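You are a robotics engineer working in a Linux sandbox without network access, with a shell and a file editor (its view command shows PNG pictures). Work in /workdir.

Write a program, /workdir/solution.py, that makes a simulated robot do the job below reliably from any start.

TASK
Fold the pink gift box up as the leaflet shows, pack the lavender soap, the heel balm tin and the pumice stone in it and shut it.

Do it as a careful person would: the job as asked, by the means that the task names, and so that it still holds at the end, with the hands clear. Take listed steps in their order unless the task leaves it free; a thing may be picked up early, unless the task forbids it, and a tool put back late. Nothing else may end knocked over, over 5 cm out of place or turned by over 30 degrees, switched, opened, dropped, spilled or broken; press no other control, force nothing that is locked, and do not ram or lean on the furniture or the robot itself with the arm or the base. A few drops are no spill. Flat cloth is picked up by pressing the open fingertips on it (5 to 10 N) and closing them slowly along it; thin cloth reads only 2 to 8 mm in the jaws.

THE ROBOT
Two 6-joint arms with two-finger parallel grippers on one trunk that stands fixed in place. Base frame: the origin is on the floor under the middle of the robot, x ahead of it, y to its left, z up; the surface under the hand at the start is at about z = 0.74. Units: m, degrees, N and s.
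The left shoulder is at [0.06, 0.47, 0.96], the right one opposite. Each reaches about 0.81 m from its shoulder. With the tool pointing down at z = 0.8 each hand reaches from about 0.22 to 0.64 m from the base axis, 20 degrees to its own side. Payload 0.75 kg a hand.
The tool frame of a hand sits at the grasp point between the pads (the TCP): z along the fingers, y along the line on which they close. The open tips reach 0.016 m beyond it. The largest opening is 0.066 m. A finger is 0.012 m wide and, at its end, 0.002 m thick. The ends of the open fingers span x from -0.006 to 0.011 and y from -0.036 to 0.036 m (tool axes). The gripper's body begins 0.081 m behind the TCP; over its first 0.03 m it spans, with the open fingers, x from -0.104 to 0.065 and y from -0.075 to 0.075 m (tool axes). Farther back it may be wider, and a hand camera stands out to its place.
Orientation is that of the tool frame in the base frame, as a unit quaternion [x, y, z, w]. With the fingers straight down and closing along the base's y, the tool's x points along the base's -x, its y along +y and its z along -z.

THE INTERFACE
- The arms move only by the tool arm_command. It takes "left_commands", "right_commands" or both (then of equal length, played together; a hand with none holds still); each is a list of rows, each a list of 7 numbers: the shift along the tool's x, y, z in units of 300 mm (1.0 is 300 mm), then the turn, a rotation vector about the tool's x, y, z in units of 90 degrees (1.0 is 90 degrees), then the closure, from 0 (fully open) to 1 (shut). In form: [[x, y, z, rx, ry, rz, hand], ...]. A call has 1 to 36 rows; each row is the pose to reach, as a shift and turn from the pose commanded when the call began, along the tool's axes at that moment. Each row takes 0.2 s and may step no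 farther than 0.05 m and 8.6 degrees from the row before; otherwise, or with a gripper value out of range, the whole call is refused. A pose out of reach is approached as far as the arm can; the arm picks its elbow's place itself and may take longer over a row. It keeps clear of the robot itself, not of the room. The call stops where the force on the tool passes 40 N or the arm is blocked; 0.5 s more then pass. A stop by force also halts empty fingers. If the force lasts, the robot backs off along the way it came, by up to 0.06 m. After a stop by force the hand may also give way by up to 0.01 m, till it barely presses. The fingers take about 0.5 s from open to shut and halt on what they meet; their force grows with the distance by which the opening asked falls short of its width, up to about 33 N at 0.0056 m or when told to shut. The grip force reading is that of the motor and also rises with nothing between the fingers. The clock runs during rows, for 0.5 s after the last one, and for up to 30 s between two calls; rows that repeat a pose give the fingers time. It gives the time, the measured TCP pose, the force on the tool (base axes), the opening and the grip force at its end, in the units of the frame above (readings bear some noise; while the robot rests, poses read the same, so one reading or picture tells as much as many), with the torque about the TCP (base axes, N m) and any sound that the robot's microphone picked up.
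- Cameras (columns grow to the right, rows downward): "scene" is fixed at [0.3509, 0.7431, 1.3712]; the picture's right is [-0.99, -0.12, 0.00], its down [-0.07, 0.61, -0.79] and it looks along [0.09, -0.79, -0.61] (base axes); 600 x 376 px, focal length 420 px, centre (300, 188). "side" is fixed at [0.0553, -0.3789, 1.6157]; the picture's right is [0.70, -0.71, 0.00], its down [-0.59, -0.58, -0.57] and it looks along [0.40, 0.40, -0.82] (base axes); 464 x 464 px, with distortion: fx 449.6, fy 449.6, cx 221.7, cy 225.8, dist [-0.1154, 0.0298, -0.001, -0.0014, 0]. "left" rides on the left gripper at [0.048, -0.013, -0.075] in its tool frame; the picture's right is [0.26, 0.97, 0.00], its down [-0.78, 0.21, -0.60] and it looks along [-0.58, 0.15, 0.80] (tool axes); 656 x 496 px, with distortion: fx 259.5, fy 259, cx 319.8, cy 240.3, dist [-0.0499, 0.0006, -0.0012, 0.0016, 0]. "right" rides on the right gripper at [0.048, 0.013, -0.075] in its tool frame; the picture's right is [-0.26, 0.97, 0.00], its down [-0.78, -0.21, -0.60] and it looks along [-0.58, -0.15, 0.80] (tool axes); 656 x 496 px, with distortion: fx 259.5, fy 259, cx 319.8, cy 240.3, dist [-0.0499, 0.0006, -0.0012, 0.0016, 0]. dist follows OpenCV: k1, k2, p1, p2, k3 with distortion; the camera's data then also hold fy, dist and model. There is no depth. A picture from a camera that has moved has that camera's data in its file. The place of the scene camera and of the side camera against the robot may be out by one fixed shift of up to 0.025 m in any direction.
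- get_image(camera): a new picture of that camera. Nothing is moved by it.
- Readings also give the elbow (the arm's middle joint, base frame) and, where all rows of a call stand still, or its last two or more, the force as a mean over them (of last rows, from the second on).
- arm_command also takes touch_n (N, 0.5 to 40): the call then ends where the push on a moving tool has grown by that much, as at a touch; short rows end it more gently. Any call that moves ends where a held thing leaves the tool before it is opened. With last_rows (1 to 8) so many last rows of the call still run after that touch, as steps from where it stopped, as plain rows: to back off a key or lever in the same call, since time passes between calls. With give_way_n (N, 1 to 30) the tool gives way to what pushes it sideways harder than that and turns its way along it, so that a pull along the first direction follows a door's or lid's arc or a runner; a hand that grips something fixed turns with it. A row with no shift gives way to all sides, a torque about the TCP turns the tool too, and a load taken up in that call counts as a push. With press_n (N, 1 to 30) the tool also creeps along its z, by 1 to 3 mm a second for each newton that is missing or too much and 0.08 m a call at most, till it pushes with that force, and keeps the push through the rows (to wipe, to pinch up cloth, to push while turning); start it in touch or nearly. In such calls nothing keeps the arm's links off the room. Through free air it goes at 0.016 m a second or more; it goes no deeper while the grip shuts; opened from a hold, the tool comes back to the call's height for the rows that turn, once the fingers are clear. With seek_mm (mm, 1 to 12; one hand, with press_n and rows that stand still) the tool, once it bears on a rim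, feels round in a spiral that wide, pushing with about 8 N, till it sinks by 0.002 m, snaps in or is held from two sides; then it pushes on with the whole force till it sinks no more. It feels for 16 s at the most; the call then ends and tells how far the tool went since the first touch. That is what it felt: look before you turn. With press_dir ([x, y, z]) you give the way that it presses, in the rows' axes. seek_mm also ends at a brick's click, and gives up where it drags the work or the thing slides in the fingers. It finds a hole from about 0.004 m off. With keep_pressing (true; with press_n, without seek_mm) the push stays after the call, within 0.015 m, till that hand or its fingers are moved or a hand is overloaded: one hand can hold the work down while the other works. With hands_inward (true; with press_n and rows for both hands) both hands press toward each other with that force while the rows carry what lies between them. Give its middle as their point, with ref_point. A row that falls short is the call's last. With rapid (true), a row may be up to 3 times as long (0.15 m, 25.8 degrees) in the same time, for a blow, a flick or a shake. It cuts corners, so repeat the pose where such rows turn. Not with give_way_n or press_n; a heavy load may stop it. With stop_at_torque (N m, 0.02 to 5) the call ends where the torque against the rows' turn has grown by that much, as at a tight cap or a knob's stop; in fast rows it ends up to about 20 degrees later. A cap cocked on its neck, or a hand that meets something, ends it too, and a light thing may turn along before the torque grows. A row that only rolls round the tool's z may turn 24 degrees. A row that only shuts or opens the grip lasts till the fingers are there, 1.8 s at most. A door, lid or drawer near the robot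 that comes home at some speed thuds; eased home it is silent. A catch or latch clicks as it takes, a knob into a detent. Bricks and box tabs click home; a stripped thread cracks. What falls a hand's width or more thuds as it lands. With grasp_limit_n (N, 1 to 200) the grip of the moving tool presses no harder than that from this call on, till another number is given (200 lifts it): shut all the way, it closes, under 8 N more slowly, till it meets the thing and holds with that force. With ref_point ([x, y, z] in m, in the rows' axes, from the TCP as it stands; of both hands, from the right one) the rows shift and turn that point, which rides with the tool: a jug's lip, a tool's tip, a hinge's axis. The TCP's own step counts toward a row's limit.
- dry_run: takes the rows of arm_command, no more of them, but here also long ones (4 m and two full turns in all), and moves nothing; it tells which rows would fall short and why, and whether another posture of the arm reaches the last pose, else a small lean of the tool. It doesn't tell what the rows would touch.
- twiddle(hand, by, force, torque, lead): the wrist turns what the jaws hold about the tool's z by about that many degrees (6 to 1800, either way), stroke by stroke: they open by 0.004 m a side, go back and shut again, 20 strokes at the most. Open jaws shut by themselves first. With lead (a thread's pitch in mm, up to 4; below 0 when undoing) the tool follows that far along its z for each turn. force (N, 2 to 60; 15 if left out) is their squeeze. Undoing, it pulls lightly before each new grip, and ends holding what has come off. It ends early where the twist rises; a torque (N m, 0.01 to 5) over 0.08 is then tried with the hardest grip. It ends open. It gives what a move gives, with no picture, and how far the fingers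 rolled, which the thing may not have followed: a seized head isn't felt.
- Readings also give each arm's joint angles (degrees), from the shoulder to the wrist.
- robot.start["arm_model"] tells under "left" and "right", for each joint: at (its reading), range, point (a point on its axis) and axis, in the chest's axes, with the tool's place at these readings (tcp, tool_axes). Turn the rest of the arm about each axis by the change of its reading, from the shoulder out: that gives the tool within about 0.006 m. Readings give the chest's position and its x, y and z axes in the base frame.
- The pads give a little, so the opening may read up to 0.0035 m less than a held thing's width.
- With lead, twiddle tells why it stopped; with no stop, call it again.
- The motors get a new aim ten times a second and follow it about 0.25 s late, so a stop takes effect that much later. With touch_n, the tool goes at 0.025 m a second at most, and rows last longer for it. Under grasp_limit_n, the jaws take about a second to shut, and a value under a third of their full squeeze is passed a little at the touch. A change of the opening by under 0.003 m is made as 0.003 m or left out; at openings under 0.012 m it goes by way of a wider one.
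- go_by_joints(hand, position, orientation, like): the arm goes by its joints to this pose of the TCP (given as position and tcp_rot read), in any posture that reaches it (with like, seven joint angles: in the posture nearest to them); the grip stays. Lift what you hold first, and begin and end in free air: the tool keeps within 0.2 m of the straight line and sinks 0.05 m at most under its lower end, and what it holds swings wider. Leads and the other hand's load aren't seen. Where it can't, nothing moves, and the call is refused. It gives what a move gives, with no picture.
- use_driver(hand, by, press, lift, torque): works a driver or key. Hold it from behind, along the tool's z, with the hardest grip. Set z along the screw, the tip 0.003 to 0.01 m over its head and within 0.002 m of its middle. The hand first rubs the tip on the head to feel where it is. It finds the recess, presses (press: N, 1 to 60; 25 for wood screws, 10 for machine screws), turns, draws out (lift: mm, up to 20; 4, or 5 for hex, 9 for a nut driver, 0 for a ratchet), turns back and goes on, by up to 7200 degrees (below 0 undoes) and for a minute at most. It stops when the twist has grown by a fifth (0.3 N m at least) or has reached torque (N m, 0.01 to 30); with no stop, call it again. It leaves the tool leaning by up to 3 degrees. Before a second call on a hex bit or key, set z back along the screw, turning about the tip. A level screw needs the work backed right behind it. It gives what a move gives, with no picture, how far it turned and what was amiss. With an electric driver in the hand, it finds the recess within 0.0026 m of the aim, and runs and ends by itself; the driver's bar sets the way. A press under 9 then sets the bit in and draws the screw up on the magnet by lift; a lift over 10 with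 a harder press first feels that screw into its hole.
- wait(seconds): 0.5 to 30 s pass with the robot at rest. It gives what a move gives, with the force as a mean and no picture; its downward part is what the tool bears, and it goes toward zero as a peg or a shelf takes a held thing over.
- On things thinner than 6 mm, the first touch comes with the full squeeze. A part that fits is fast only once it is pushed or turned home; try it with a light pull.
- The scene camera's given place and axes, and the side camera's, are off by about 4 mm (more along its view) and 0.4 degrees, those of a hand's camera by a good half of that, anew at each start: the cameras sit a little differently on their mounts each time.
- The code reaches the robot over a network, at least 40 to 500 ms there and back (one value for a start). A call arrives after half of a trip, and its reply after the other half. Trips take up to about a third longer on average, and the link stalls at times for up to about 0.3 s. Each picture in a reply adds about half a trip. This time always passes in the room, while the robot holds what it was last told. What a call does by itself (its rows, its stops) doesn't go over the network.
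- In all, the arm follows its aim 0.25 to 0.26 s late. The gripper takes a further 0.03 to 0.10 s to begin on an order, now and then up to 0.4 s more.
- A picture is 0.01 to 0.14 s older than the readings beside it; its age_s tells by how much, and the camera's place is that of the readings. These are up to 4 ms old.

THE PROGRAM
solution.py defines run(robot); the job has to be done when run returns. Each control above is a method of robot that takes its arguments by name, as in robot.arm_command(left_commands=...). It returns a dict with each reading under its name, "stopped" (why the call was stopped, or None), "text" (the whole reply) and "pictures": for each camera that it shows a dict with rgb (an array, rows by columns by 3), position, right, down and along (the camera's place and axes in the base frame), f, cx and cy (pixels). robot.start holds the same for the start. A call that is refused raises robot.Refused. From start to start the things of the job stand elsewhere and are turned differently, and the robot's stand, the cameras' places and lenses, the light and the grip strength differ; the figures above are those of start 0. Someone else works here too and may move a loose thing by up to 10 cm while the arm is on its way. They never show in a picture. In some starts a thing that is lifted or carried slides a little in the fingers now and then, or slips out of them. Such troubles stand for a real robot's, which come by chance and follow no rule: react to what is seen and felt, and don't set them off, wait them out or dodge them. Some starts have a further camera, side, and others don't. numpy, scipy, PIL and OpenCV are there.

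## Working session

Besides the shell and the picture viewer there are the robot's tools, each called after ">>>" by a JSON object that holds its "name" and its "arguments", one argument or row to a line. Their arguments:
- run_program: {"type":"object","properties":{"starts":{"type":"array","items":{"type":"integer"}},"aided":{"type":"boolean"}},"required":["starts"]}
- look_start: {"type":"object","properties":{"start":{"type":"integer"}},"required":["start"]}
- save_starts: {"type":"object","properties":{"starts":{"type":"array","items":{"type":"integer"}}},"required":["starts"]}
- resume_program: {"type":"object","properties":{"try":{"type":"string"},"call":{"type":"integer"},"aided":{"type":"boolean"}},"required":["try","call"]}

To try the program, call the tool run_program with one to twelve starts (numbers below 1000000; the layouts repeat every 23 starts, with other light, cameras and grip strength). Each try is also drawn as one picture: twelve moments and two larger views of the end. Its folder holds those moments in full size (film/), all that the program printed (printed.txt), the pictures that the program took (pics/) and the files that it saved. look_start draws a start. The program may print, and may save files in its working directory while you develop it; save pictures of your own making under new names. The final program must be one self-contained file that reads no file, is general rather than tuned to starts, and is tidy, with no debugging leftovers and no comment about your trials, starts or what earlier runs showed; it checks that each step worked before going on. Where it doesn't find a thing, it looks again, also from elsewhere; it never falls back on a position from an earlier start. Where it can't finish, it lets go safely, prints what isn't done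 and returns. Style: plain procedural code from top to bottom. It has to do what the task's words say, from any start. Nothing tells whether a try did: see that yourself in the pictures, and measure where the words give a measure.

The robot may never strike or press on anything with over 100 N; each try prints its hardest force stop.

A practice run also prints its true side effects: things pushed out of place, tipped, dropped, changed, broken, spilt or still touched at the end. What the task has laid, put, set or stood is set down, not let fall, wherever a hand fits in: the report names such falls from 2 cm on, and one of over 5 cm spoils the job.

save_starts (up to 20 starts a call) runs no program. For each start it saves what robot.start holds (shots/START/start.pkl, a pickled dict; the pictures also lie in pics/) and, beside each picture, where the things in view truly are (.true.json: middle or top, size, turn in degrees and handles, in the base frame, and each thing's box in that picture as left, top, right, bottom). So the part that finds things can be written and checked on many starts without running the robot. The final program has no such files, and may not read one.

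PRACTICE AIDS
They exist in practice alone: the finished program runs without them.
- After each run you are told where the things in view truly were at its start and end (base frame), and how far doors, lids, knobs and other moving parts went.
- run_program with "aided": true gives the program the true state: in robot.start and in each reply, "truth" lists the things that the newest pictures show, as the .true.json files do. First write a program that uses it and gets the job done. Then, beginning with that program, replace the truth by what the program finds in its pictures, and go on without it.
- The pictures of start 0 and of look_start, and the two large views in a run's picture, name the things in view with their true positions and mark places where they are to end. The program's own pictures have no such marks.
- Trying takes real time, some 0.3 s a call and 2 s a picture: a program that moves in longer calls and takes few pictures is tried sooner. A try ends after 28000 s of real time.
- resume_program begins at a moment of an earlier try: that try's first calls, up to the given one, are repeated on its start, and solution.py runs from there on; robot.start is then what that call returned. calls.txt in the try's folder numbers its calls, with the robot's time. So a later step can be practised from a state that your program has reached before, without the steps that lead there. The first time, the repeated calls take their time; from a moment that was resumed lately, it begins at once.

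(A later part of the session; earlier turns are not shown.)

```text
truly, parts that move: pink gift box left side turns from 90 (shut) to 0 (open) degrees: 0 at the start, 0 to 145.9 on the way, 89.6 at the end; pink gift box back wall turns from 90 (shut) to 0 (open) degrees: -0 at the start, -0.8 to 90.5 on the way, 87.4 at the end; pink gift box left back ear turns from 90 (shut) to 0 (open) degrees: 0 at the start, -27.3 to 147.7 on the way, 90 at the end; pink gift box front wall turns from 90 (shut) to 0 (open) degrees: -0 at the start, -0 to 90.7 on the way, 89.4 at the end; pink gift box left front ear turns from 90 (shut) to 0 (open) degrees: -0 at the start, -27.3 to 148 on the way, 89.6 at the end; pink gift box wall top turns from 90 (shut) to 0 (open) degrees: -0 at the start, -0 to 98.4 on the way, 89.3 at the end; pink gift box right side turns from 90 (shut) to 0 (open) degrees: 0 at the start, 0 to 144.3 on the way, 89.6 at the end; pink gift box inner wall turns from 90 (shut) to 0 (open) degrees: 0 at the start, 0 to 108.3 on the way, 89.9 at the end
The box is folded, packed and shut.

start 121: the program ran to its end; ended at 1185 s after 531 calls; force stops 0; side effects: none; picture: runs/052_start121/film.png
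truly, at the start (base frame, m): pink gift box middle [0.462, -0.007, 0.741], turned 1.0 degrees; lavender soap middle [0.606, -0.235, 0.752], turned -60.0 degrees; pink gift box inside top [0.462, -0.005, 0.743], turned 1.0 degrees; heel balm tin middle [0.452, -0.24, 0.752], turned -107.0 degrees; pumice stone middle [0.298, -0.241, 0.751], turned -73.0 degrees; pink gift box left back ear middle [0.345, 0.092, 0.741], turned to 0.0 degrees (shut 90.0, open 0.0); pink gift box left side middle [0.346, -0.008, 0.741], turned to 0.0 degrees (shut 90.0, open 0.0); pink gift box left front ear middle [0.347, -0.11, 0.741], turned to -0.0 degrees (shut 90.0, open 0.0); pink gift box inner wall middle [0.463, -0.162, 0.741], turned to 0.0 degrees (shut 90.0, open 0.0); pink gift box wall top middle [0.463, -0.135, 0.741], turned to -0.0 degrees (shut 90.0, open 0.0); pink gift box left lid wing middle [0.354, 0.191, 0.741], turned to 0.0 degrees (shut 90.0, open 0.0); pink gift box front wall middle [0.463, -0.107, 0.741], turned to -0.0 degrees (shut 90.0, open 0.0); pink gift box back wall middle [0.46, 0.094, 0.741], turned to -0.0 degrees (shut 90.0, open 0.0); pink gift box lid middle [0.459, 0.19, 0.741], turned to 0.0 degrees (shut 90.0, open 0.0); pink gift box right front ear middle [0.578, -0.108, 0.741], turned to -0.0 degrees (shut 90.0, open 0.0); pink gift box lid flap middle [0.458, 0.281, 0.741], turned to 0.0 degrees (shut 90.0, open 0.0)
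truly, at the end (base frame, m): pink gift box middle [0.385, -0.032, 0.741], turned 1.0 degrees; lavender soap middle [0.387, -0.002, 0.755], turned 2.0 degrees; pink gift box inside top [0.385, -0.031, 0.743], turned 1.0 degrees; pumice stone middle [0.43, -0.055, 0.754], turned 2.0 degrees; pink gift box wall top middle [0.386, -0.106, 0.79], turned to 90.4 degrees (shut 90.0, open 0.0); pink gift box front wall middle [0.386, -0.109, 0.766], turned to 89.4 degrees (shut 90.0, open 0.0); pink gift box lid flap middle [0.386, -0.097, 0.769], turned to 86.7 degrees (shut 90.0, open 0.0); pink gift box inner wall middle [0.386, -0.102, 0.766], turned to 88.7 degrees (shut 90.0, open 0.0); pink gift box left front ear middle [0.324, -0.107, 0.766], turned to 89.6 degrees (shut 90.0, open 0.0); pink gift box lid middle [0.385, -0.025, 0.789], turned to 92.9 degrees (shut 90.0, open 0.0); pink gift box right lid wing middle [0.47, -0.027, 0.771], turned to 97.0 degrees (shut 90.0, open 0.0); pink gift box left lid wing middle [0.299, -0.03, 0.771], turned to 92.4 degrees (shut 90.0, open 0.0); pink gift box left side middle [0.293, -0.034, 0.766], turned to 89.7 degrees (shut 90.0, open 0.0); pink gift box right side middle [0.476, -0.031, 0.766], turned to 90.2 degrees (shut 90.0, open 0.0); pink gift box back wall middle [0.384, 0.045, 0.766], turned to 87.4 degrees (shut 90.0, open 0.0); pink gift box right back ear middle [0.448, 0.042, 0.765], turned to 89.4 degrees (shut 90.0, open 0.0)
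truly, parts that move: pink gift box left back ear turns from 90 (shut) to 0 (open) degrees: 0 at the start, -28.3 to 147 on the way, 90 at the end; pink gift box left side turns from 90 (shut) to 0 (open) degrees: 0 at the start, 0 to 146.8 on the way, 89.7 at the end; pink gift box left front ear turns from 90 (shut) to 0 (open) degrees: -0 at the start, -28.3 to 148.3 on the way, 89.6 at the end; pink gift box inner wall turns from 90 (shut) to 0 (open) degrees: 0 at the start, -0.1 to 107.9 on the way, 88.7 at the end; pink gift box wall top turns from 90 (shut) to 0 (open) degrees: -0 at the start, -0 to 98 on the way, 90.4 at the end; pink gift box left lid wing turns from 90 (shut) to 0 (open) degrees: 0 at the start, 0 to 156.9 on the way, 92.4 at the end; pink gift box front wall turns from 90 (shut) to 0 (open) degrees: -0 at the start, -0 to 90.6 on the way, 89.4 at the end; pink gift box back wall turns from 90 (shut) to 0 (open) degrees: -0 at the start, -0.7 to 90.5 on the way, 87.4 at the end
The box is folded, packed and shut.

start 123: the program ran to its end; ended at 901 s after 503 calls; force stops 0; side effects: none; picture: runs/052_start123/film.png
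truly, at the start (base frame, m): pink gift box middle [0.356, -0.052, 0.741], turned 14.0 degrees; lavender soap middle [0.522, -0.252, 0.752], turned -96.0 degrees; pink gift box inside top [0.356, -0.05, 0.743], turned 14.0 degrees; heel balm tin middle [0.436, -0.294, 0.752], turned -84.0 degrees; pumice stone middle [0.364, -0.29, 0.751], turned -90.0 degrees; pink gift box back wall middle [0.332, 0.046, 0.741], turned to -0.0 degrees (shut 90.0, open 0.0); pink gift box right back ear middle [0.444, 0.073, 0.741], turned to 0.0 degrees (shut 90.0, open 0.0); pink gift box right side middle [0.468, -0.024, 0.741], turned to 0.0 degrees (shut 90.0, open 0.0); pink gift box left back ear middle [0.22, 0.017, 0.741], turned to 0.0 degrees (shut 90.0, open 0.0); pink gift box left side middle [0.244, -0.08, 0.741], turned to 0.0 degrees (shut 90.0, open 0.0); pink gift box lid middle [0.308, 0.138, 0.741], turned to -0.0 degrees (shut 90.0, open 0.0); pink gift box front wall middle [0.38, -0.15, 0.741], turned to -0.0 degrees (shut 90.0, open 0.0); pink gift box right lid wing middle [0.41, 0.167, 0.741], turned to 0.0 degrees (shut 90.0, open 0.0); pink gift box left lid wing middle [0.205, 0.116, 0.741], turned to 0.0 degrees (shut 90.0, open 0.0); pink gift box wall top middle [0.387, -0.176, 0.741], turned to -0.0 degrees (shut 90.0, open 0.0); pink gift box right front ear middle [0.493, -0.123, 0.741], turned to -0.0 degrees (shut 90.0, open 0.0)
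truly, at the end (base frame, m): pink gift box middle [0.376, -0.022, 0.741], turned 1.0 degrees; lavender soap middle [0.374, 0.007, 0.755], turned 1.0 degrees; pink gift box inside top [0.376, -0.021, 0.743], turned 1.0 degrees; heel balm tin middle [0.328, -0.046, 0.755], turned -84.0 degrees; pink gift box wall top middle [0.378, -0.096, 0.79], turned to 86.3 degrees (shut 90.0, open 0.0); pink gift box front wall middle [0.378, -0.099, 0.766], turned to 89.4 degrees (shut 90.0, open 0.0); pink gift box lid flap middle [0.378, -0.087, 0.77], turned to 87.2 degrees (shut 90.0, open 0.0); pink gift box inner wall middle [0.378, -0.092, 0.766], turned to 92.8 degrees (shut 90.0, open 0.0); pink gift box right front ear middle [0.44, -0.094, 0.766], turned to 89.6 degrees (shut 90.0, open 0.0); pink gift box left front ear middle [0.316, -0.097, 0.766], turned to 89.6 degrees (shut 90.0, open 0.0); pink gift box lid middle [0.376, -0.015, 0.79], turned to 92.4 degrees (shut 90.0, open 0.0); pink gift box right lid wing middle [0.46, -0.016, 0.772], turned to 99.1 degrees (shut 90.0, open 0.0); pink gift box back wall middle [0.374, 0.055, 0.766], turned to 87.4 degrees (shut 90.0, open 0.0); pink gift box left lid wing middle [0.29, -0.02, 0.772], turned to 92.1 degrees (shut 90.0, open 0.0); pink gift box right side middle [0.468, -0.02, 0.766], turned to 89.6 degrees (shut 90.0, open 0.0); pink gift box left side middle [0.285, -0.024, 0.766], turned to 89.9 degrees (shut 90.0, open 0.0)
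truly, parts that move: pink gift box back wall turns from 90 (shut) to 0 (open) degrees: -0 at the start, -1 to 90.5 on the way, 87.4 at the end; pink gift box right back ear turns from 90 (shut) to 0 (open) degrees: 0 at the start, -24 to 145.8 on the way, 90 at the end; pink gift box right side turns from 90 (shut) to 0 (open) degrees: 0 at the start, 0 to 144.8 on the way, 89.6 at the end; pink gift box left back ear turns from 90 (shut) to 0 (open) degrees: 0 at the start, -32.4 to 148.8 on the way, 90 at the end; pink gift box left side turns from 90 (shut) to 0 (open) degrees: 0 at the start, 0 to 147.8 on the way, 89.9 at the end; pink gift box lid turns from 90 (shut) to 0 (open) degrees: -0 at the start, -1.1 to 92.4 on the way, 92.4 at the end; pink gift box front wall turns from 90 (shut) to 0 (open) degrees: -0 at the start, -0 to 90.6 on the way, 89.4 at the end; pink gift box right lid wing turns from 90 (shut) to 0 (open) degrees: 0 at the start, 0 to 168.9 on the way, 99.1 at the end
The box is folded, packed and shut.

start 124: the program ran to its end; ended at 1056 s after 517 calls; force stops 0; side effects: none; picture: runs/052_start124/film.png
truly, at the start (base frame, m): pink gift box middle [0.389, -0.012, 0.741], turned -17.0 degrees; lavender soap middle [0.631, -0.236, 0.752], turned -55.0 degrees; pink gift box inside top [0.389, -0.011, 0.743], turned -17.0 degrees; heel balm tin middle [0.511, -0.264, 0.752], turned -66.0 degrees; pumice stone middle [0.349, -0.249, 0.751], turned -113.0 degrees; pink gift box left side middle [0.278, 0.02, 0.741], turned to 0.0 degrees (shut 90.0, open 0.0); pink gift box left back ear middle [0.307, 0.117, 0.741], turned to 0.0 degrees (shut 90.0, open 0.0); pink gift box left front ear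 middle [0.249, -0.078, 0.741], turned to -0.0 degrees (shut 90.0, open 0.0); pink gift box front wall middle [0.36, -0.109, 0.741], turned to -0.0 degrees (shut 90.0, open 0.0); pink gift box back wall middle [0.417, 0.084, 0.741], turned to -0.0 degrees (shut 90.0, open 0.0); pink gift box wall top middle [0.352, -0.135, 0.741], turned to -0.0 degrees (shut 90.0, open 0.0); pink gift box inner wall middle [0.345, -0.161, 0.741], turned to 0.0 degrees (shut 90.0, open 0.0); pink gift box left lid wing middle [0.345, 0.209, 0.741], turned to 0.0 degrees (shut 90.0, open 0.0); pink gift box right front ear middle [0.47, -0.143, 0.741], turned to -0.0 degrees (shut 90.0, open 0.0); pink gift box right side middle [0.5, -0.045, 0.741], turned to 0.0 degrees (shut 90.0, open 0.0); pink gift box lid middle [0.445, 0.176, 0.741], turned to 0.0 degrees (shut 90.0, open 0.0)
truly, at the end (base frame, m): pink gift box middle [0.38, -0.032, 0.741], turned 1.0 degrees; lavender soap middle [0.378, -0.003, 0.755], turned 0.0 degrees; pink gift box inside top [0.38, -0.031, 0.743], turned 1.0 degrees; pumice stone middle [0.423, -0.057, 0.754], turned -2.0 degrees; pink gift box wall top middle [0.381, -0.106, 0.79], turned to 89.6 degrees (shut 90.0, open 0.0); pink gift box front wall middle [0.381, -0.109, 0.766], turned to 89.4 degrees (shut 90.0, open 0.0); pink gift box inner wall middle [0.381, -0.102, 0.766], turned to 89.5 degrees (shut 90.0, open 0.0); pink gift box lid flap middle [0.381, -0.098, 0.768], turned to 86.5 degrees (shut 90.0, open 0.0); pink gift box right front ear middle [0.444, -0.105, 0.766], turned to 89.6 degrees (shut 90.0, open 0.0); pink gift box left front ear middle [0.319, -0.107, 0.766], turned to 89.6 degrees (shut 90.0, open 0.0); pink gift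 box lid middle [0.38, -0.025, 0.789], turned to 93.2 degrees (shut 90.0, open 0.0); pink gift box right lid wing middle [0.466, -0.027, 0.77], turned to 93.2 degrees (shut 90.0, open 0.0); pink gift box back wall middle [0.379, 0.045, 0.766], turned to 87.4 degrees (shut 90.0, open 0.0); pink gift box right side middle [0.472, -0.031, 0.766], turned to 89.6 degrees (shut 90.0, open 0.0); pink gift box left lid wing middle [0.294, -0.029, 0.77], turned to 93.0 degrees (shut 90.0, open 0.0); pink gift box left side middle [0.289, -0.034, 0.766], turned to 89.6 degrees (shut 90.0, open 0.0)
truly, parts that move: pink gift box left side turns from 90 (shut) to 0 (open) degrees: 0 at the start, 0 to 146.7 on the way, 89.6 at the end; pink gift box left back ear turns from 90 (shut) to 0 (open) degrees: 0 at the start, -27.9 to 148 on the way, 90 at the end; pink gift box left front ear turns from 90 (shut) to 0 (open) degrees: -0 at the start, -27.9 to 147.8 on the way, 89.6 at the end; pink gift box front wall turns from 90 (shut) to 0 (open) degrees: -0 at the start, -0.1 to 90.6 on the way, 89.4 at the end; pink gift box back wall turns from 90 (shut) to 0 (open) degrees: -0 at the start, -1.1 to 90.5 on the way, 87.4 at the end; pink gift box wall top turns from 90 (shut) to 0 (open) degrees: -0 at the start, -0 to 98.5 on the way, 89.6 at the end; pink gift box inner wall turns from 90 (shut) to 0 (open) degrees: 0 at the start, 0 to 109.5 on the way, 89.5 at the end; pink gift box left lid wing turns from 90 (shut) to 0 (open) degrees: 0 at the start, 0 to 158.5 on the way, 93 at the end
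The box is folded, packed and shut.

start 125: the program ran to its end; ended at 1023 s after 495 calls; force stops 0; side effects: none; picture: runs/052_start125/film.png
truly, at the start (base frame, m): pink gift box middle [0.429, -0.029, 0.741], turned 13.0 degrees; lavender soap middle [0.584, -0.234, 0.752], turned -113.0 degrees; pink gift box inside top [0.429, -0.027, 0.743], turned 13.0 degrees; heel balm tin middle [0.494, -0.282, 0.752], turned -65.0 degrees; pumice stone middle [0.357, -0.305, 0.751], turned -113.0 degrees; pink gift box left back ear middle [0.294, 0.042, 0.741], turned to 0.0 degrees (shut 90.0, open 0.0); pink gift box back wall middle [0.406, 0.069, 0.741], turned to -0.0 degrees (shut 90.0, open 0.0); pink gift box left side middle [0.317, -0.055, 0.741], turned to 0.0 degrees (shut 90.0, open 0.0); pink gift box inner wall middle [0.465, -0.18, 0.741], turned to 0.0 degrees (shut 90.0, open 0.0); pink gift box wall top middle [0.459, -0.154, 0.741], turned to -0.0 degrees (shut 90.0, open 0.0); pink gift box left lid wing middle [0.281, 0.141, 0.741], turned to 0.0 degrees (shut 90.0, open 0.0); pink gift box lid middle [0.385, 0.162, 0.741], turned to 0.0 degrees (shut 90.0, open 0.0); pink gift box left front ear middle [0.34, -0.155, 0.741], turned to -0.0 degrees (shut 90.0, open 0.0); pink gift box front wall middle [0.452, -0.127, 0.741], turned to -0.0 degrees (shut 90.0, open 0.0); pink gift box right back ear middle [0.519, 0.095, 0.741], turned to 0.0 degrees (shut 90.0, open 0.0); pink gift box right side middle [0.542, -0.003, 0.741], turned to 0.0 degrees (shut 90.0, open 0.0)
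truly, at the end (base frame, m): pink gift box middle [0.379, -0.031, 0.741], turned 0.0 degrees; lavender soap middle [0.379, 0.001, 0.755], turned 1.0 degrees; pink gift box inside top [0.379, -0.029, 0.743], turned 0.0 degrees; heel balm tin middle [0.334, -0.054, 0.755], turned -65.0 degrees; pumice stone middle [0.421, -0.053, 0.754], turned -2.0 degrees; pink gift box wall top middle [0.38, -0.104, 0.79], turned to 88.3 degrees (shut 90.0, open 0.0); pink gift box front wall middle [0.38, -0.108, 0.766], turned to 89.4 degrees (shut 90.0, open 0.0); pink gift box inner wall middle [0.38, -0.101, 0.766], turned to 90.8 degrees (shut 90.0, open 0.0); pink gift box lid flap middle [0.38, -0.096, 0.767], turned to 86.2 degrees (shut 90.0, open 0.0); pink gift box right front ear middle [0.442, -0.104, 0.765], turned to 89.6 degrees (shut 90.0, open 0.0); pink gift box left front ear middle [0.317, -0.105, 0.766], turned to 89.6 degrees (shut 90.0, open 0.0); pink gift box lid middle [0.379, -0.024, 0.788], turned to 93.5 degrees (shut 90.0, open 0.0); pink gift box right lid wing middle [0.465, -0.026, 0.77], turned to 93.6 degrees (shut 90.0, open 0.0); pink gift box back wall middle [0.379, 0.047, 0.766], turned to 87.4 degrees (shut 90.0, open 0.0); pink gift box right side middle [0.471, -0.03, 0.766], turned to 90.1 degrees (shut 90.0, open 0.0); pink gift box left lid wing middle [0.292, -0.027, 0.77], turned to 89.3 degrees (shut 90.0, open 0.0)
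truly, parts that move: pink gift box left back ear turns from 90 (shut) to 0 (open) degrees: 0 at the start, -27.9 to 147.5 on the way, 90 at the end; pink gift box back wall turns from 90 (shut) to 0 (open) degrees: -0 at the start, -0.7 to 90.5 on the way, 87.4 at the end; pink gift box left side turns from 90 (shut) to 0 (open) degrees: 0 at the start, 0 to 146.7 on the way, 89.7 at the end; pink gift box inner wall turns from 90 (shut) to 0 (open) degrees: 0 at the start, 0 to 108.8 on the way, 90.8 at the end; pink gift box wall top turns from 90 (shut) to 0 (open) degrees: -0 at the start, -0 to 97.7 on the way, 88.3 at the end; pink gift box left lid wing turns from 90 (shut) to 0 (open) degrees: 0 at the start, 0 to 151.9 on the way, 89.3 at the end; pink gift box lid turns from 90 (shut) to 0 (open) degrees: 0 at the start, -1.3 to 93.7 on the way, 93.5 at the end; pink gift box left front ear turns from 90 (shut) to 0 (open) degrees: -0 at the start, -27.9 to 147.9 on the way, 89.6 at the end
The box is folded, packed and shut.

start 126: the program ran to its end; ended at 968 s after 502 calls; force stops 0; side effects: none; picture: runs/052_start126/film.png
truly, at the start (base frame, m): pink gift box middle [0.374, -0.004, 0.741], turned 9.0 degrees; lavender soap middle [0.553, -0.231, 0.752], turned -61.0 degrees; pink gift box inside top [0.373, -0.002, 0.743], turned 9.0 degrees; heel balm tin middle [0.437, -0.299, 0.752], turned -70.0 degrees; pumice stone middle [0.34, -0.331, 0.751], turned -85.0 degrees; pink gift box left side middle [0.259, -0.023, 0.741], turned to 0.0 degrees (shut 90.0, open 0.0); pink gift box left back ear middle [0.244, 0.076, 0.741], turned to 0.0 degrees (shut 90.0, open 0.0); pink gift box back wall middle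 [0.358, 0.095, 0.741], turned to -0.0 degrees (shut 90.0, open 0.0); pink gift box left front ear middle [0.276, -0.124, 0.741], turned to -0.0 degrees (shut 90.0, open 0.0); pink gift box front wall middle [0.39, -0.104, 0.741], turned to -0.0 degrees (shut 90.0, open 0.0); pink gift box left lid wing middle [0.238, 0.176, 0.741], turned to 0.0 degrees (shut 90.0, open 0.0); pink gift box wall top middle [0.394, -0.131, 0.741], turned to -0.0 degrees (shut 90.0, open 0.0); pink gift box lid middle [0.342, 0.19, 0.741], turned to 0.0 degrees (shut 90.0, open 0.0); pink gift box right side middle [0.488, 0.014, 0.741], turned to 0.0 degrees (shut 90.0, open 0.0); pink gift box inner wall middle [0.398, -0.157, 0.741], turned to 0.0 degrees (shut 90.0, open 0.0); pink gift box right back ear middle [0.472, 0.113, 0.741], turned to 0.0 degrees (shut 90.0, open 0.0)
truly, at the end (base frame, m): pink gift box middle [0.378, -0.031, 0.741], turned -3.0 degrees; lavender soap middle [0.382, 0.001, 0.755], turned -4.0 degrees; pink gift box inside top [0.379, -0.029, 0.743], turned -3.0 degrees; heel balm tin middle [0.332, -0.051, 0.755], turned -75.0 degrees; pumice stone middle [0.422, -0.059, 0.754], turned 2.0 degrees; pink gift box wall top middle [0.375, -0.104, 0.789], turned to 91.1 degrees (shut 90.0, open 0.0); pink gift box front wall middle [0.374, -0.107, 0.766], turned to 89.4 degrees (shut 90.0, open 0.0); pink gift box inner wall middle [0.375, -0.1, 0.766], turned to 88.1 degrees (shut 90.0, open 0.0); pink gift box lid flap middle [0.375, -0.096, 0.767], turned to 86.1 degrees (shut 90.0, open 0.0); pink gift box left front ear middle [0.312, -0.101, 0.766], turned to 89.6 degrees (shut 90.0, open 0.0); pink gift box lid middle [0.379, -0.024, 0.788], turned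 to 93.6 degrees (shut 90.0, open 0.0); pink gift box right lid wing middle [0.463, -0.031, 0.77], turned to 96.6 degrees (shut 90.0, open 0.0); pink gift box right side middle [0.47, -0.036, 0.766], turned to 89.8 degrees (shut 90.0, open 0.0); pink gift box left lid wing middle [0.293, -0.022, 0.77], turned to 92.1 degrees (shut 90.0, open 0.0); pink gift box left side middle [0.287, -0.026, 0.766], turned to 89.7 degrees (shut 90.0, open 0.0); pink gift box back wall middle [0.383, 0.047, 0.766], turned to 87.4 degrees (shut 90.0, open 0.0)
truly, parts that move: pink gift box left side turns from 90 (shut) to 0 (open) degrees: 0 at the start, 0 to 148.9 on the way, 89.7 at the end; pink gift box left back ear turns from 90 (shut) to 0 (open) degrees: 0 at the start, -37.2 to 147.6 on the way, 88.2 at the end; pink gift box back wall turns from 90 (shut) to 0 (open) degrees: -0 at the start, -2.6 to 87.4 on the way, 87.4 at the end; pink gift box left front ear turns from 90 (shut) to 0 (open) degrees: -0 at the start, -37.3 to 148.3 on the way, 89.6 at the end; pink gift box front wall turns from 90 (shut) to 0 (open) degrees: -0 at the start, -0 to 90.6 on the way, 89.4 at the end; pink gift box left lid wing turns from 90 (shut) to 0 (open) degrees: 0 at the start, 0 to 157.5 on the way, 92.1 at the end; pink gift box wall top turns from 90 (shut) to 0 (open) degrees: -0 at the start, -0 to 98 on the way, 91.1 at the end; pink gift box lid turns from 90 (shut) to 0 (open) degrees: 0 at the start, -0.8 to 93.6 on the way, 93.6 at the end
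starting the crease of the back wall: stopped in row 11 (right hand): the held thing left the tool; the commanded pose is now the measured one
The box is folded, packed and shut.

start 127: the program ran to its end; ended at 999 s after 521 calls; force stops 0; side effects: none; picture: runs/052_start127/film.png
truly, at the start (base frame, m): pink gift box middle [0.405, -0.033, 0.741], turned 9.0 degrees; lavender soap middle [0.536, -0.32, 0.752], turned -67.0 degrees; pink gift box inside top [0.404, -0.032, 0.743], turned 9.0 degrees; heel balm tin middle [0.437, -0.275, 0.752], turned -92.0 degrees; pumice stone middle [0.358, -0.294, 0.751], turned -109.0 degrees; pink gift box back wall middle [0.389, 0.066, 0.741], turned to -0.0 degrees (shut 90.0, open 0.0); pink gift box left back ear middle [0.275, 0.048, 0.741], turned to 0.0 degrees (shut 90.0, open 0.0); pink gift box left side middle [0.29, -0.051, 0.741], turned to 0.0 degrees (shut 90.0, open 0.0); pink gift box lid middle [0.374, 0.161, 0.741], turned to 0.0 degrees (shut 90.0, open 0.0); pink gift box left lid wing middle [0.27, 0.147, 0.741], turned to 0.0 degrees (shut 90.0, open 0.0); pink gift box right back ear middle [0.503, 0.083, 0.741], turned to 0.0 degrees (shut 90.0, open 0.0); pink gift box right side middle [0.519, -0.015, 0.741], turned to 0.0 degrees (shut 90.0, open 0.0); pink gift box front wall middle [0.42, -0.133, 0.741], turned to -0.0 degrees (shut 90.0, open 0.0); pink gift box right lid wing middle [0.478, 0.18, 0.741], turned to 0.0 degrees (shut 90.0, open 0.0); pink gift box left front ear middle [0.306, -0.152, 0.741], turned to -0.0 degrees (shut 90.0, open 0.0); pink gift box lid flap middle [0.36, 0.25, 0.741], turned to 0.0 degrees (shut 90.0, open 0.0)
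truly, at the end (base frame, m): pink gift box middle [0.376, -0.033, 0.741], turned -1.0 degrees; lavender soap middle [0.379, -0.002, 0.755], turned -1.0 degrees; pink gift box inside top [0.376, -0.031, 0.743], turned -1.0 degrees; heel balm tin middle [0.328, -0.054, 0.755], turned -93.0 degrees; pumice stone middle [0.418, -0.055, 0.754], turned -1.0 degrees; pink gift box wall top middle [0.375, -0.107, 0.789], turned to 91.2 degrees (shut 90.0, open 0.0); pink gift box front wall middle [0.375, -0.11, 0.766], turned to 89.4 degrees (shut 90.0, open 0.0); pink gift box lid flap middle [0.375, -0.098, 0.769], turned to 86.8 degrees (shut 90.0, open 0.0); pink gift box inner wall middle [0.375, -0.103, 0.766], turned to 87.9 degrees (shut 90.0, open 0.0); pink gift box right front ear middle [0.437, -0.108, 0.766], turned to 89.6 degrees (shut 90.0, open 0.0); pink gift box left front ear middle [0.313, -0.105, 0.766], turned to 89.6 degrees (shut 90.0, open 0.0); pink gift box lid middle [0.376, -0.026, 0.789], turned to 92.8 degrees (shut 90.0, open 0.0); pink gift box right lid wing middle [0.462, -0.031, 0.771], turned to 94.5 degrees (shut 90.0, open 0.0); pink gift box right side middle [0.468, -0.035, 0.766], turned to 89.6 degrees (shut 90.0, open 0.0); pink gift box back wall middle [0.378, 0.045, 0.766], turned to 87.4 degrees (shut 90.0, open 0.0); pink gift box left lid wing middle [0.29, -0.027, 0.771], turned to 90.3 degrees (shut 90.0, open 0.0)
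truly, parts that move: pink gift box back wall turns from 90 (shut) to 0 (open) degrees: -0 at the start, -1.3 to 90.5 on the way, 87.4 at the end; pink gift box left back ear turns from 90 (shut) to 0 (open) degrees: 0 at the start, -31.9 to 147.2 on the way, 90 at the end; pink gift box left side turns from 90 (shut) to 0 (open) degrees: 0 at the start, 0 to 147.7 on the way, 89.6 at the end; pink gift box lid turns from 90 (shut) to 0 (open) degrees: 0 at the start, -0.9 to 92.8 on the way, 92.8 at the end; pink gift box left lid wing turns from 90 (shut) to 0 (open) degrees: 0 at the start, 0 to 153.6 on the way, 90.3 at the end; pink gift box right back ear turns from 90 (shut) to 0 (open) degrees: 0 at the start, -25.2 to 147 on the way, 90 at the end; pink gift box right side turns from 90 (shut) to 0 (open) degrees: 0 at the start, 0 to 145.3 on the way, 89.6 at the end; pink gift box front wall turns from 90 (shut) to 0 (open) degrees: -0 at the start, -0 to 90.6 on the way, 89.4 at the end
packing the pumice stone: the fingers missed the pumice stone
The box is folded, packed and shut.

start 129: the program ran to its end; ended at 1092 s after 501 calls; force stops 0; side effects: none; picture: runs/052_start129/film.png
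truly, at the start (base frame, m): pink gift box middle [0.39, -0.014, 0.741], turned 3.0 degrees; lavender soap middle [0.563, -0.291, 0.752], turned -104.0 degrees; pink gift box inside top [0.39, -0.013, 0.743], turned 3.0 degrees; heel balm tin middle [0.486, -0.278, 0.752], turned -87.0 degrees; pumice stone middle [0.404, -0.253, 0.751], turned -79.0 degrees; pink gift box left side middle [0.275, -0.021, 0.741], turned to 0.0 degrees (shut 90.0, open 0.0); pink gift box left back ear middle [0.269, 0.079, 0.741], turned to 0.0 degrees (shut 90.0, open 0.0); pink gift box left front ear middle [0.281, -0.123, 0.741], turned to -0.0 degrees (shut 90.0, open 0.0); pink gift box back wall middle [0.385, 0.086, 0.741], turned to -0.0 degrees (shut 90.0, open 0.0); pink gift box front wall middle [0.396, -0.115, 0.741], turned to -0.0 degrees (shut 90.0, open 0.0); pink gift box wall top middle [0.398, -0.142, 0.741], turned to -0.0 degrees (shut 90.0, open 0.0); pink gift box left lid wing middle [0.274, 0.179, 0.741], turned to 0.0 degrees (shut 90.0, open 0.0); pink gift box inner wall middle [0.399, -0.169, 0.741], turned to 0.0 degrees (shut 90.0, open 0.0); pink gift box lid middle [0.379, 0.182, 0.741], turned to 0.0 degrees (shut 90.0, open 0.0); pink gift box right side middle [0.506, -0.008, 0.741], turned to 0.0 degrees (shut 90.0, open 0.0); pink gift box right back ear middle [0.5, 0.092, 0.741], turned to 0.0 degrees (shut 90.0, open 0.0)
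truly, at the end (base frame, m): pink gift box middle [0.378, -0.029, 0.741], turned 1.0 degrees; lavender soap middle [0.378, 0.0, 0.755], turned 2.0 degrees; pink gift box inside top [0.378, -0.027, 0.743], turned 1.0 degrees; heel balm tin middle [0.329, -0.052, 0.755], turned -87.0 degrees; pumice stone middle [0.42, -0.053, 0.754], turned -1.0 degrees; pink gift box wall top middle [0.379, -0.103, 0.79], turned to 85.3 degrees (shut 90.0, open 0.0); pink gift box front wall middle [0.379, -0.106, 0.766], turned to 89.4 degrees (shut 90.0, open 0.0); pink gift box lid flap middle [0.379, -0.094, 0.77], turned to 87.1 degrees (shut 90.0, open 0.0); pink gift box inner wall middle [0.379, -0.099, 0.766], turned to 93.8 degrees (shut 90.0, open 0.0); pink gift box right front ear middle [0.441, -0.101, 0.766], turned to 89.6 degrees (shut 90.0, open 0.0); pink gift box left front ear middle [0.317, -0.104, 0.766], turned to 89.6 degrees (shut 90.0, open 0.0); pink gift box lid middle [0.378, -0.022, 0.79], turned to 92.5 degrees (shut 90.0, open 0.0); pink gift box right lid wing middle [0.462, -0.024, 0.772], turned to 98.9 degrees (shut 90.0, open 0.0); pink gift box left lid wing middle [0.292, -0.027, 0.771], turned to 94.2 degrees (shut 90.0, open 0.0); pink gift box right side middle [0.469, -0.028, 0.766], turned to 90.0 degrees (shut 90.0, open 0.0); pink gift box left side middle [0.286, -0.031, 0.766], turned to 89.6 degrees (shut 90.0, open 0.0)
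truly, parts that move: pink gift box left side turns from 90 (shut) to 0 (open) degrees: 0 at the start, 0 to 147 on the way, 89.6 at the end; pink gift box left back ear turns from 90 (shut) to 0 (open) degrees: 0 at the start, -29.1 to 148 on the way, 90 at the end; pink gift box left front ear turns from 90 (shut) to 0 (open) degrees: -0 at the start, -29.2 to 147.6 on the way, 89.6 at the end; pink gift box back wall turns from 90 (shut) to 0 (open) degrees: -0 at the start, -1.5 to 90.5 on the way, 90.2 at the end; pink gift box front wall turns from 90 (shut) to 0 (open) degrees: -0 at the start, -0 to 90.6 on the way, 89.4 at the end; pink gift box wall top turns from 90 (shut) to 0 (open) degrees: -0 at the start, -0 to 97.5 on the way, 85.3 at the end; pink gift box left lid wing turns from 90 (shut) to 0 (open) degrees: 0 at the start, 0 to 159.9 on the way, 94.2 at the end; pink gift box inner wall turns from 90 (shut) to 0 (open) degrees: 0 at the start, 0 to 108.5 on the way, 93.8 at the end
The box is folded, packed and shut.

start 131: the program ran to its end; ended at 456 s after 241 calls; force stops 0; side effects: none; picture: runs/052_start131/film.png
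truly, at the start (base frame, m): pink gift box middle [0.369, 0.016, 0.741], turned -10.0 degrees; lavender soap middle [0.624, -0.249, 0.752], turned -94.0 degrees; pink gift box inside top [0.369, 0.018, 0.743], turned -10.0 degrees; heel balm tin middle [0.535, -0.245, 0.752], turned -60.0 degrees; pumice stone middle [0.458, -0.216, 0.751], turned -94.0 degrees; pink gift box left side middle [0.255, 0.035, 0.741], turned to 0.0 degrees (shut 90.0, open 0.0); pink gift box back wall middle [0.386, 0.115, 0.741], turned to -0.0 degrees (shut 90.0, open 0.0); pink gift box front wall middle [0.352, -0.083, 0.741], turned to -0.0 degrees (shut 90.0, open 0.0); pink gift box left back ear middle [0.272, 0.134, 0.741], turned to 0.0 degrees (shut 90.0, open 0.0); pink gift box wall top middle [0.348, -0.11, 0.741], turned to -0.0 degrees (shut 90.0, open 0.0); pink gift box right side middle [0.483, -0.003, 0.741], turned to 0.0 degrees (shut 90.0, open 0.0); pink gift box left front ear middle [0.238, -0.066, 0.741], turned to -0.0 degrees (shut 90.0, open 0.0); pink gift box inner wall middle [0.343, -0.137, 0.741], turned to 0.0 degrees (shut 90.0, open 0.0); pink gift box right back ear middle [0.499, 0.095, 0.741], turned to 0.0 degrees (shut 90.0, open 0.0); pink gift box right front ear middle [0.466, -0.104, 0.741], turned to -0.0 degrees (shut 90.0, open 0.0); pink gift box lid middle [0.402, 0.209, 0.741], turned to 0.0 degrees (shut 90.0, open 0.0)
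truly, at the end (base frame, m): pink gift box middle [0.407, 0.008, 0.741], turned -1.0 degrees; lavender soap middle [0.624, -0.249, 0.752], turned -94.0 degrees; pink gift box inside top [0.407, 0.01, 0.743], turned -1.0 degrees; heel balm tin middle [0.535, -0.245, 0.752], turned -60.0 degrees; pumice stone middle [0.458, -0.216, 0.751], turned -94.0 degrees; pink gift box lid flap middle [0.409, 0.295, 0.742], turned to 0.1 degrees (shut 90.0, open 0.0); pink gift box lid middle [0.408, 0.204, 0.742], turned to -1.0 degrees (shut 90.0, open 0.0); pink gift box inner wall middle [0.405, -0.147, 0.742], turned to -0.0 degrees (shut 90.0, open 0.0); pink gift box left lid wing middle [0.303, 0.208, 0.743], turned to 1.4 degrees (shut 90.0, open 0.0); pink gift box wall top middle [0.406, -0.12, 0.742], turned to 0.0 degrees (shut 90.0, open 0.0); pink gift box left front ear middle [0.308, -0.093, 0.765], turned to -8.5 degrees (shut 90.0, open 0.0); pink gift box front wall middle [0.406, -0.093, 0.742], turned to 0.0 degrees (shut 90.0, open 0.0); pink gift box left back ear middle [0.31, 0.109, 0.765], turned to -8.5 degrees (shut 90.0, open 0.0); pink gift box right front ear middle [0.505, -0.095, 0.765], turned to -12.0 degrees (shut 90.0, open 0.0); pink gift box right lid wing middle [0.514, 0.206, 0.743], turned to 1.3 degrees (shut 90.0, open 0.0); pink gift box back wall middle [0.408, 0.109, 0.742], turned to 1.1 degrees (shut 90.0, open 0.0)
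truly, parts that move: pink gift box left side turns from 90 (shut) to 0 (open) degrees: 0 at the start, 0 to 144 on the way, 85.3 at the end; pink gift box back wall turns from 90 (shut) to 0 (open) degrees: -0 at the start, -0 to 9.1 on the way, 1.1 at the end; pink gift box front wall turns from 90 (shut) to 0 (open) degrees: -0 at the start, -0 to 1 on the way, 0 at the end; pink gift box left back ear turns from 90 (shut) to 0 (open) degrees: 0 at the start, -21.9 to 1.8 on the way, -8.5 at the end; pink gift box wall top turns from 90 (shut) to 0 (open) degrees: -0 at the start, -0 to 0.1 on the way, 0 at the end; pink gift box right side turns from 90 (shut) to 0 (open) degrees: 0 at the start, 0 to 146.6 on the way, 86.2 at the end; pink gift box left front ear turns from 90 (shut) to 0 (open) degrees: -0 at the start, -21.9 to 0.2 on the way, -8.5 at the end; pink gift box inner wall turns from 90 (shut) to 0 (open) degrees: 0 at the start, 0 to 0 on the way, -0 at the end
Stopped at: folding the near side. Not done: folding the sides, folding the ears, folding the front wall, folding the lid, packing the gifts, shutting the box

start 136: the program ran to its end; ended at 1197 s after 666 calls; force stops 0; side effects: none; picture: runs/052_start136/film.png
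truly, at the start (base frame, m): pink gift box middle [0.35, 0.18, 0.741], turned 48.0 degrees; lavender soap middle [0.659, 0.107, 0.752], turned -21.0 degrees; pink gift box inside top [0.349, 0.181, 0.743], turned 48.0 degrees; heel balm tin middle [0.574, 0.221, 0.752], turned -49.0 degrees; pumice stone middle [0.503, -0.048, 0.751], turned -38.0 degrees; pink gift box left front ear middle [0.348, 0.025, 0.741], turned to -0.0 degrees (shut 90.0, open 0.0); pink gift box left side middle [0.272, 0.094, 0.741], turned to 0.0 degrees (shut 90.0, open 0.0); pink gift box inner wall middle [0.464, 0.075, 0.741], turned to 0.0 degrees (shut 90.0, open 0.0); pink gift box wall top middle [0.445, 0.093, 0.741], turned to -0.0 degrees (shut 90.0, open 0.0); pink gift box front wall middle [0.424, 0.112, 0.741], turned to -0.0 degrees (shut 90.0, open 0.0); pink gift box back wall middle [0.276, 0.248, 0.741], turned to -0.0 degrees (shut 90.0, open 0.0); pink gift box right side middle [0.428, 0.265, 0.741], turned to 0.0 degrees (shut 90.0, open 0.0); pink gift box right back ear middle [0.354, 0.333, 0.741], turned to 0.0 degrees (shut 90.0, open 0.0); pink gift box lid middle [0.205, 0.312, 0.741], turned to 0.0 degrees (shut 90.0, open 0.0); pink gift box right front ear middle [0.504, 0.196, 0.741], turned to -0.0 degrees (shut 90.0, open 0.0); pink gift box left back ear middle [0.198, 0.162, 0.741], turned to 0.0 degrees (shut 90.0, open 0.0)
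truly, at the end (base frame, m): pink gift box middle [0.412, 0.024, 0.741], turned 2.0 degrees; lavender soap middle [0.413, 0.055, 0.755], turned 3.0 degrees; pink gift box inside top [0.412, 0.025, 0.743], turned 2.0 degrees; heel balm tin middle [0.366, 0.005, 0.755], turned -57.0 degrees; pumice stone middle [0.457, 0.001, 0.754], turned 1.0 degrees; pink gift box wall top middle [0.414, -0.05, 0.789], turned to 91.0 degrees (shut 90.0, open 0.0); pink gift box back wall middle [0.409, 0.101, 0.766], turned to 87.4 degrees (shut 90.0, open 0.0); pink gift box front wall middle [0.414, -0.053, 0.766], turned to 89.4 degrees (shut 90.0, open 0.0); pink gift box left front ear middle [0.352, -0.052, 0.766], turned to 89.6 degrees (shut 90.0, open 0.0); pink gift box left back ear middle [0.345, 0.095, 0.766], turned to 89.4 degrees (shut 90.0, open 0.0); pink gift box inner wall middle [0.414, -0.046, 0.766], turned to 88.2 degrees (shut 90.0, open 0.0); pink gift box lid flap middle [0.414, -0.041, 0.768], turned to 86.3 degrees (shut 90.0, open 0.0); pink gift box right back ear middle [0.474, 0.099, 0.765], turned to 89.4 degrees (shut 90.0, open 0.0); pink gift box right front ear middle [0.476, -0.048, 0.765], turned to 89.6 degrees (shut 90.0, open 0.0); pink gift box lid middle [0.412, 0.031, 0.789], turned to 93.3 degrees (shut 90.0, open 0.0); pink gift box left lid wing middle [0.325, 0.025, 0.77], turned to 90.8 degrees (shut 90.0, open 0.0)
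truly, parts that move: pink gift box left front ear turns from 90 (shut) to 0 (open) degrees: -0 at the start, -51.9 to 148.6 on the way, 89.6 at the end; pink gift box left side turns from 90 (shut) to 0 (open) degrees: 0 at the start, 0 to 152.8 on the way, 89.7 at the end; pink gift box inner wall turns from 90 (shut) to 0 (open) degrees: 0 at the start, 0 to 107.4 on the way, 88.2 at the end; pink gift box wall top turns from 90 (shut) to 0 (open) degrees: -0 at the start, -0 to 98.5 on the way, 91 at the end; pink gift box front wall turns from 90 (shut) to 0 (open) degrees: -0 at the start, -0.1 to 90.6 on the way, 89.4 at the end; pink gift box back wall turns from 90 (shut) to 0 (open) degrees: -0 at the start, -0.6 to 90.5 on the way, 87.4 at the end; pink gift box right side turns from 90 (shut) to 0 (open) degrees: 0 at the start, 0 to 145.2 on the way, 90.2 at the end; pink gift box right back ear turns from 90 (shut) to 0 (open) degrees: 0 at the start, -24.9 to 147.6 on the way, 89.4 at the end
packing the lavender soap: stopped in row 5 (left hand): the held thing left the tool; the commanded pose is now the measured one
The box is folded, packed and shut.
```

```bash
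cd /workdir; md5sum solution.py main.py; ls runs/052_start131 runs/052_start131/film; ls runs/052_start131/pics | wc -l; sed -n '140,165p' runs/052_start131/calls.txt | cut -c1-200; ls runs/052_start118/pics | grep png | tail -45 | tr '\n' ' '; ./S 047_start16 4 'overfold|settle' 150;  ./S 047_start16 2 'overfold|settle' 150
```

```text
37df83aa534cc513f2f249e8fb969202  solution.py
37df83aa534cc513f2f249e8fb969202  main.py
runs/052_start131:
calls.txt
film
film.png
pics
printed.txt
solution.py

runs/052_start131/film:
00_0s.png
01_57s.png
02_75s.png
03_108s.png
04_158s.png
05_209s.png
06_272s.png
07_316s.png
08_352s.png
09_388s.png
10_420s.png
11_456s.png
210
140 240.0 s get_image
141 244.2 s arm_command
142 246.2 s arm_command
143 248.6 s arm_command
144 254.1 s arm_command
145 256.4 s arm_command
146 258.5 s arm_command
147 262.3 s arm_command
148 267.9 s arm_command
149 268.2 s get_image
150 268.6 s get_image
151 268.9 s get_image
152 272.0 s arm_command
153 272.2 s get_image
154 272.6 s get_image
155 275.1 s arm_command
156 276.8 s arm_command
157 277.0 s get_image
158 277.4 s get_image
159 281.7 s arm_command
160 283.7 s arm_command
161 284.6 s arm_command
162 290.0 s arm_command
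163 290.9 s arm_command
164 297.7 s wait
165 300.3 s arm_command
534_scene.png 535_left.png 543_scene.png 544_left.png 545_right.png 547_scene.png 548_left.png 551_scene.png 552_right.png 562_scene.png 563_left.png 564_right.png 565_right.png 570_right.png 578_scene.png 579_left.png 585_right.png 587_scene.png 588_left.png 589_right.png 590_right.png 594_right.png 602_scene.png 603_left.png 604_right.png 605_right.png 609_right.png 622_scene.png 623_left.png 624_right.png 625_right.png 629_right.png 638_scene.png 639_left.png 640_right.png 641_right.png 645_right.png 653_scene.png 654_left.png 655_right.png 656_right.png 660_right.png 668_scene.png 669_left.png 670_right.png S4 call 125 t=249 real=360 folding the near side
 14 pin [403.8 6.7 0.1] [1.8 -3.3 -0.9] 243/0.92 
.129 pin l [35.3 10.8 13.4] [-1.8 -0.1 -1] [-1.9 2.5 2.4] w=0.0/26 ns=18 [402 10 1]
.130 pin l [34.7 11.6 5.1] [-2.3 0.6 0.8] [-6.2 7.5 22.1] w=0.0/26 ns=18 [402 9 1]
 15 [403 6.5 -0.1] [1 -2.5 -1.1] 219/0.99 
.133 swing r [-112.9 -17.1 104.8] [1.7 -1.3 0.6] [0.4 1.3 2.6] w=65.9/0 ns=18 [402 9 1]
.134 r [-115.2 -17.7 7.7] [-0.6 -1.8 -1.4] [-0.4 -1.7 3.2] w=65.9/0 ns=18 [402 9 0]
.135 r [-114.4 -16.6 8.9] [0.3 -0.7 -0.2] [-2.1 -4 2] w=65.9/0 ns=18 [402 9 0]
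.136 r [-53.4 -15 27.3] [-3.9 0.9 2.7] [-9.4 -9.3 12.5] w=22.2/2 ns=138 [403 9 1]
.137 r [-51.6 -14.9 25.7] [-3.6 1 3.8] [-8.9 -11.1 12] w=22.2/2 ns=142 [403 9 0]
 held ns=144
.139 r [-75.4 -15 98.5] [0.5 0.8 0.6] [-0.1 0.7 -4.3] w=65.9/0 ns=84 [404 9 0]
.140 lift l [38.2 10.4 114.1] [0.2 -0.6 -0.3] [2 -1.2 -3.3] w=0.0/26 ns=84 [404 9 0]
 16 survey [404.7 6.6 -0.2] [0.7 -2.4 -0.2] 405/0.99 ns=86(84) nfe=-14(-8) nbe=-15(-8)
S2 call 85 t=163 real=230 folding the far side
 8 pin [406.2 35 -1.5] [2.2 -2 -0.5] 256/1.00 
.89 pin r [-38.2 -7.4 14.6] [-2.2 3.4 0.2] [-0.4 1.3 2.3] w=0.0/24 fs=17 [404 37 -1]
.90 r [-35.1 -12.3 12.1] [0.6 -1.4 -2.3] [2.6 6.4 -2.8] w=0.0/23 fs=17 [404 37 -1]
.91 pin r [-34.6 -11.9 5.2] [1.2 -1.1 0.8] [-3.4 -3.8 18.8] w=0.0/24 fs=17 [404 37 -1]
.94 swing l [113.5 19.4 103.5] [-1.1 1.4 -0.9] [-10.8 7.6 0.1] w=65.9/0 fs=17 [404 37 -1]
.95 l [114.6 18.2 9.4] [-0 0.2 -0.1] [-3.4 0.8 2.6] w=65.9/0 fs=17 [404 37 -1]
.96 l [56.9 19.4 31.3] [7 1.3 6.3] [9.8 -4.5 3.3] w=22.2/1 fs=135 [404 37 -1]
.97 l [56.2 19.4 30.3] [8.7 1.3 9.8] [7.5 -2.5 7.8] w=22.2/0 fs=138 [404 37 -1]
.98 l [56.3 18.8 27.9] [10.5 0.8 12.1] [2.3 0.6 11.8] w=22.2/1 fs=140 [404 37 -1]
.99 l [56.6 18.6 26.2] [11.9 0.5 15.5] [0.1 3.7 15] w=21.8/0 fs=143 [403 37 -1]
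 held fs=146
.101 l [76.9 17.8 97.9] [1 -0.2 -0.3] [0.9 -0.1 -3.7] w=65.9/0 fs=86 [404 37 -1]
.102 lift r [-32 -11.3 114.5] [2.9 -0.5 0.1] [0.2 1 -4.2] w=0.0/24 fs=86 [403 37 -1]
 10 survey [405.5 35 -1.2] [2.5 -2 -0.2] 378/0.99 fs=89(86)
```

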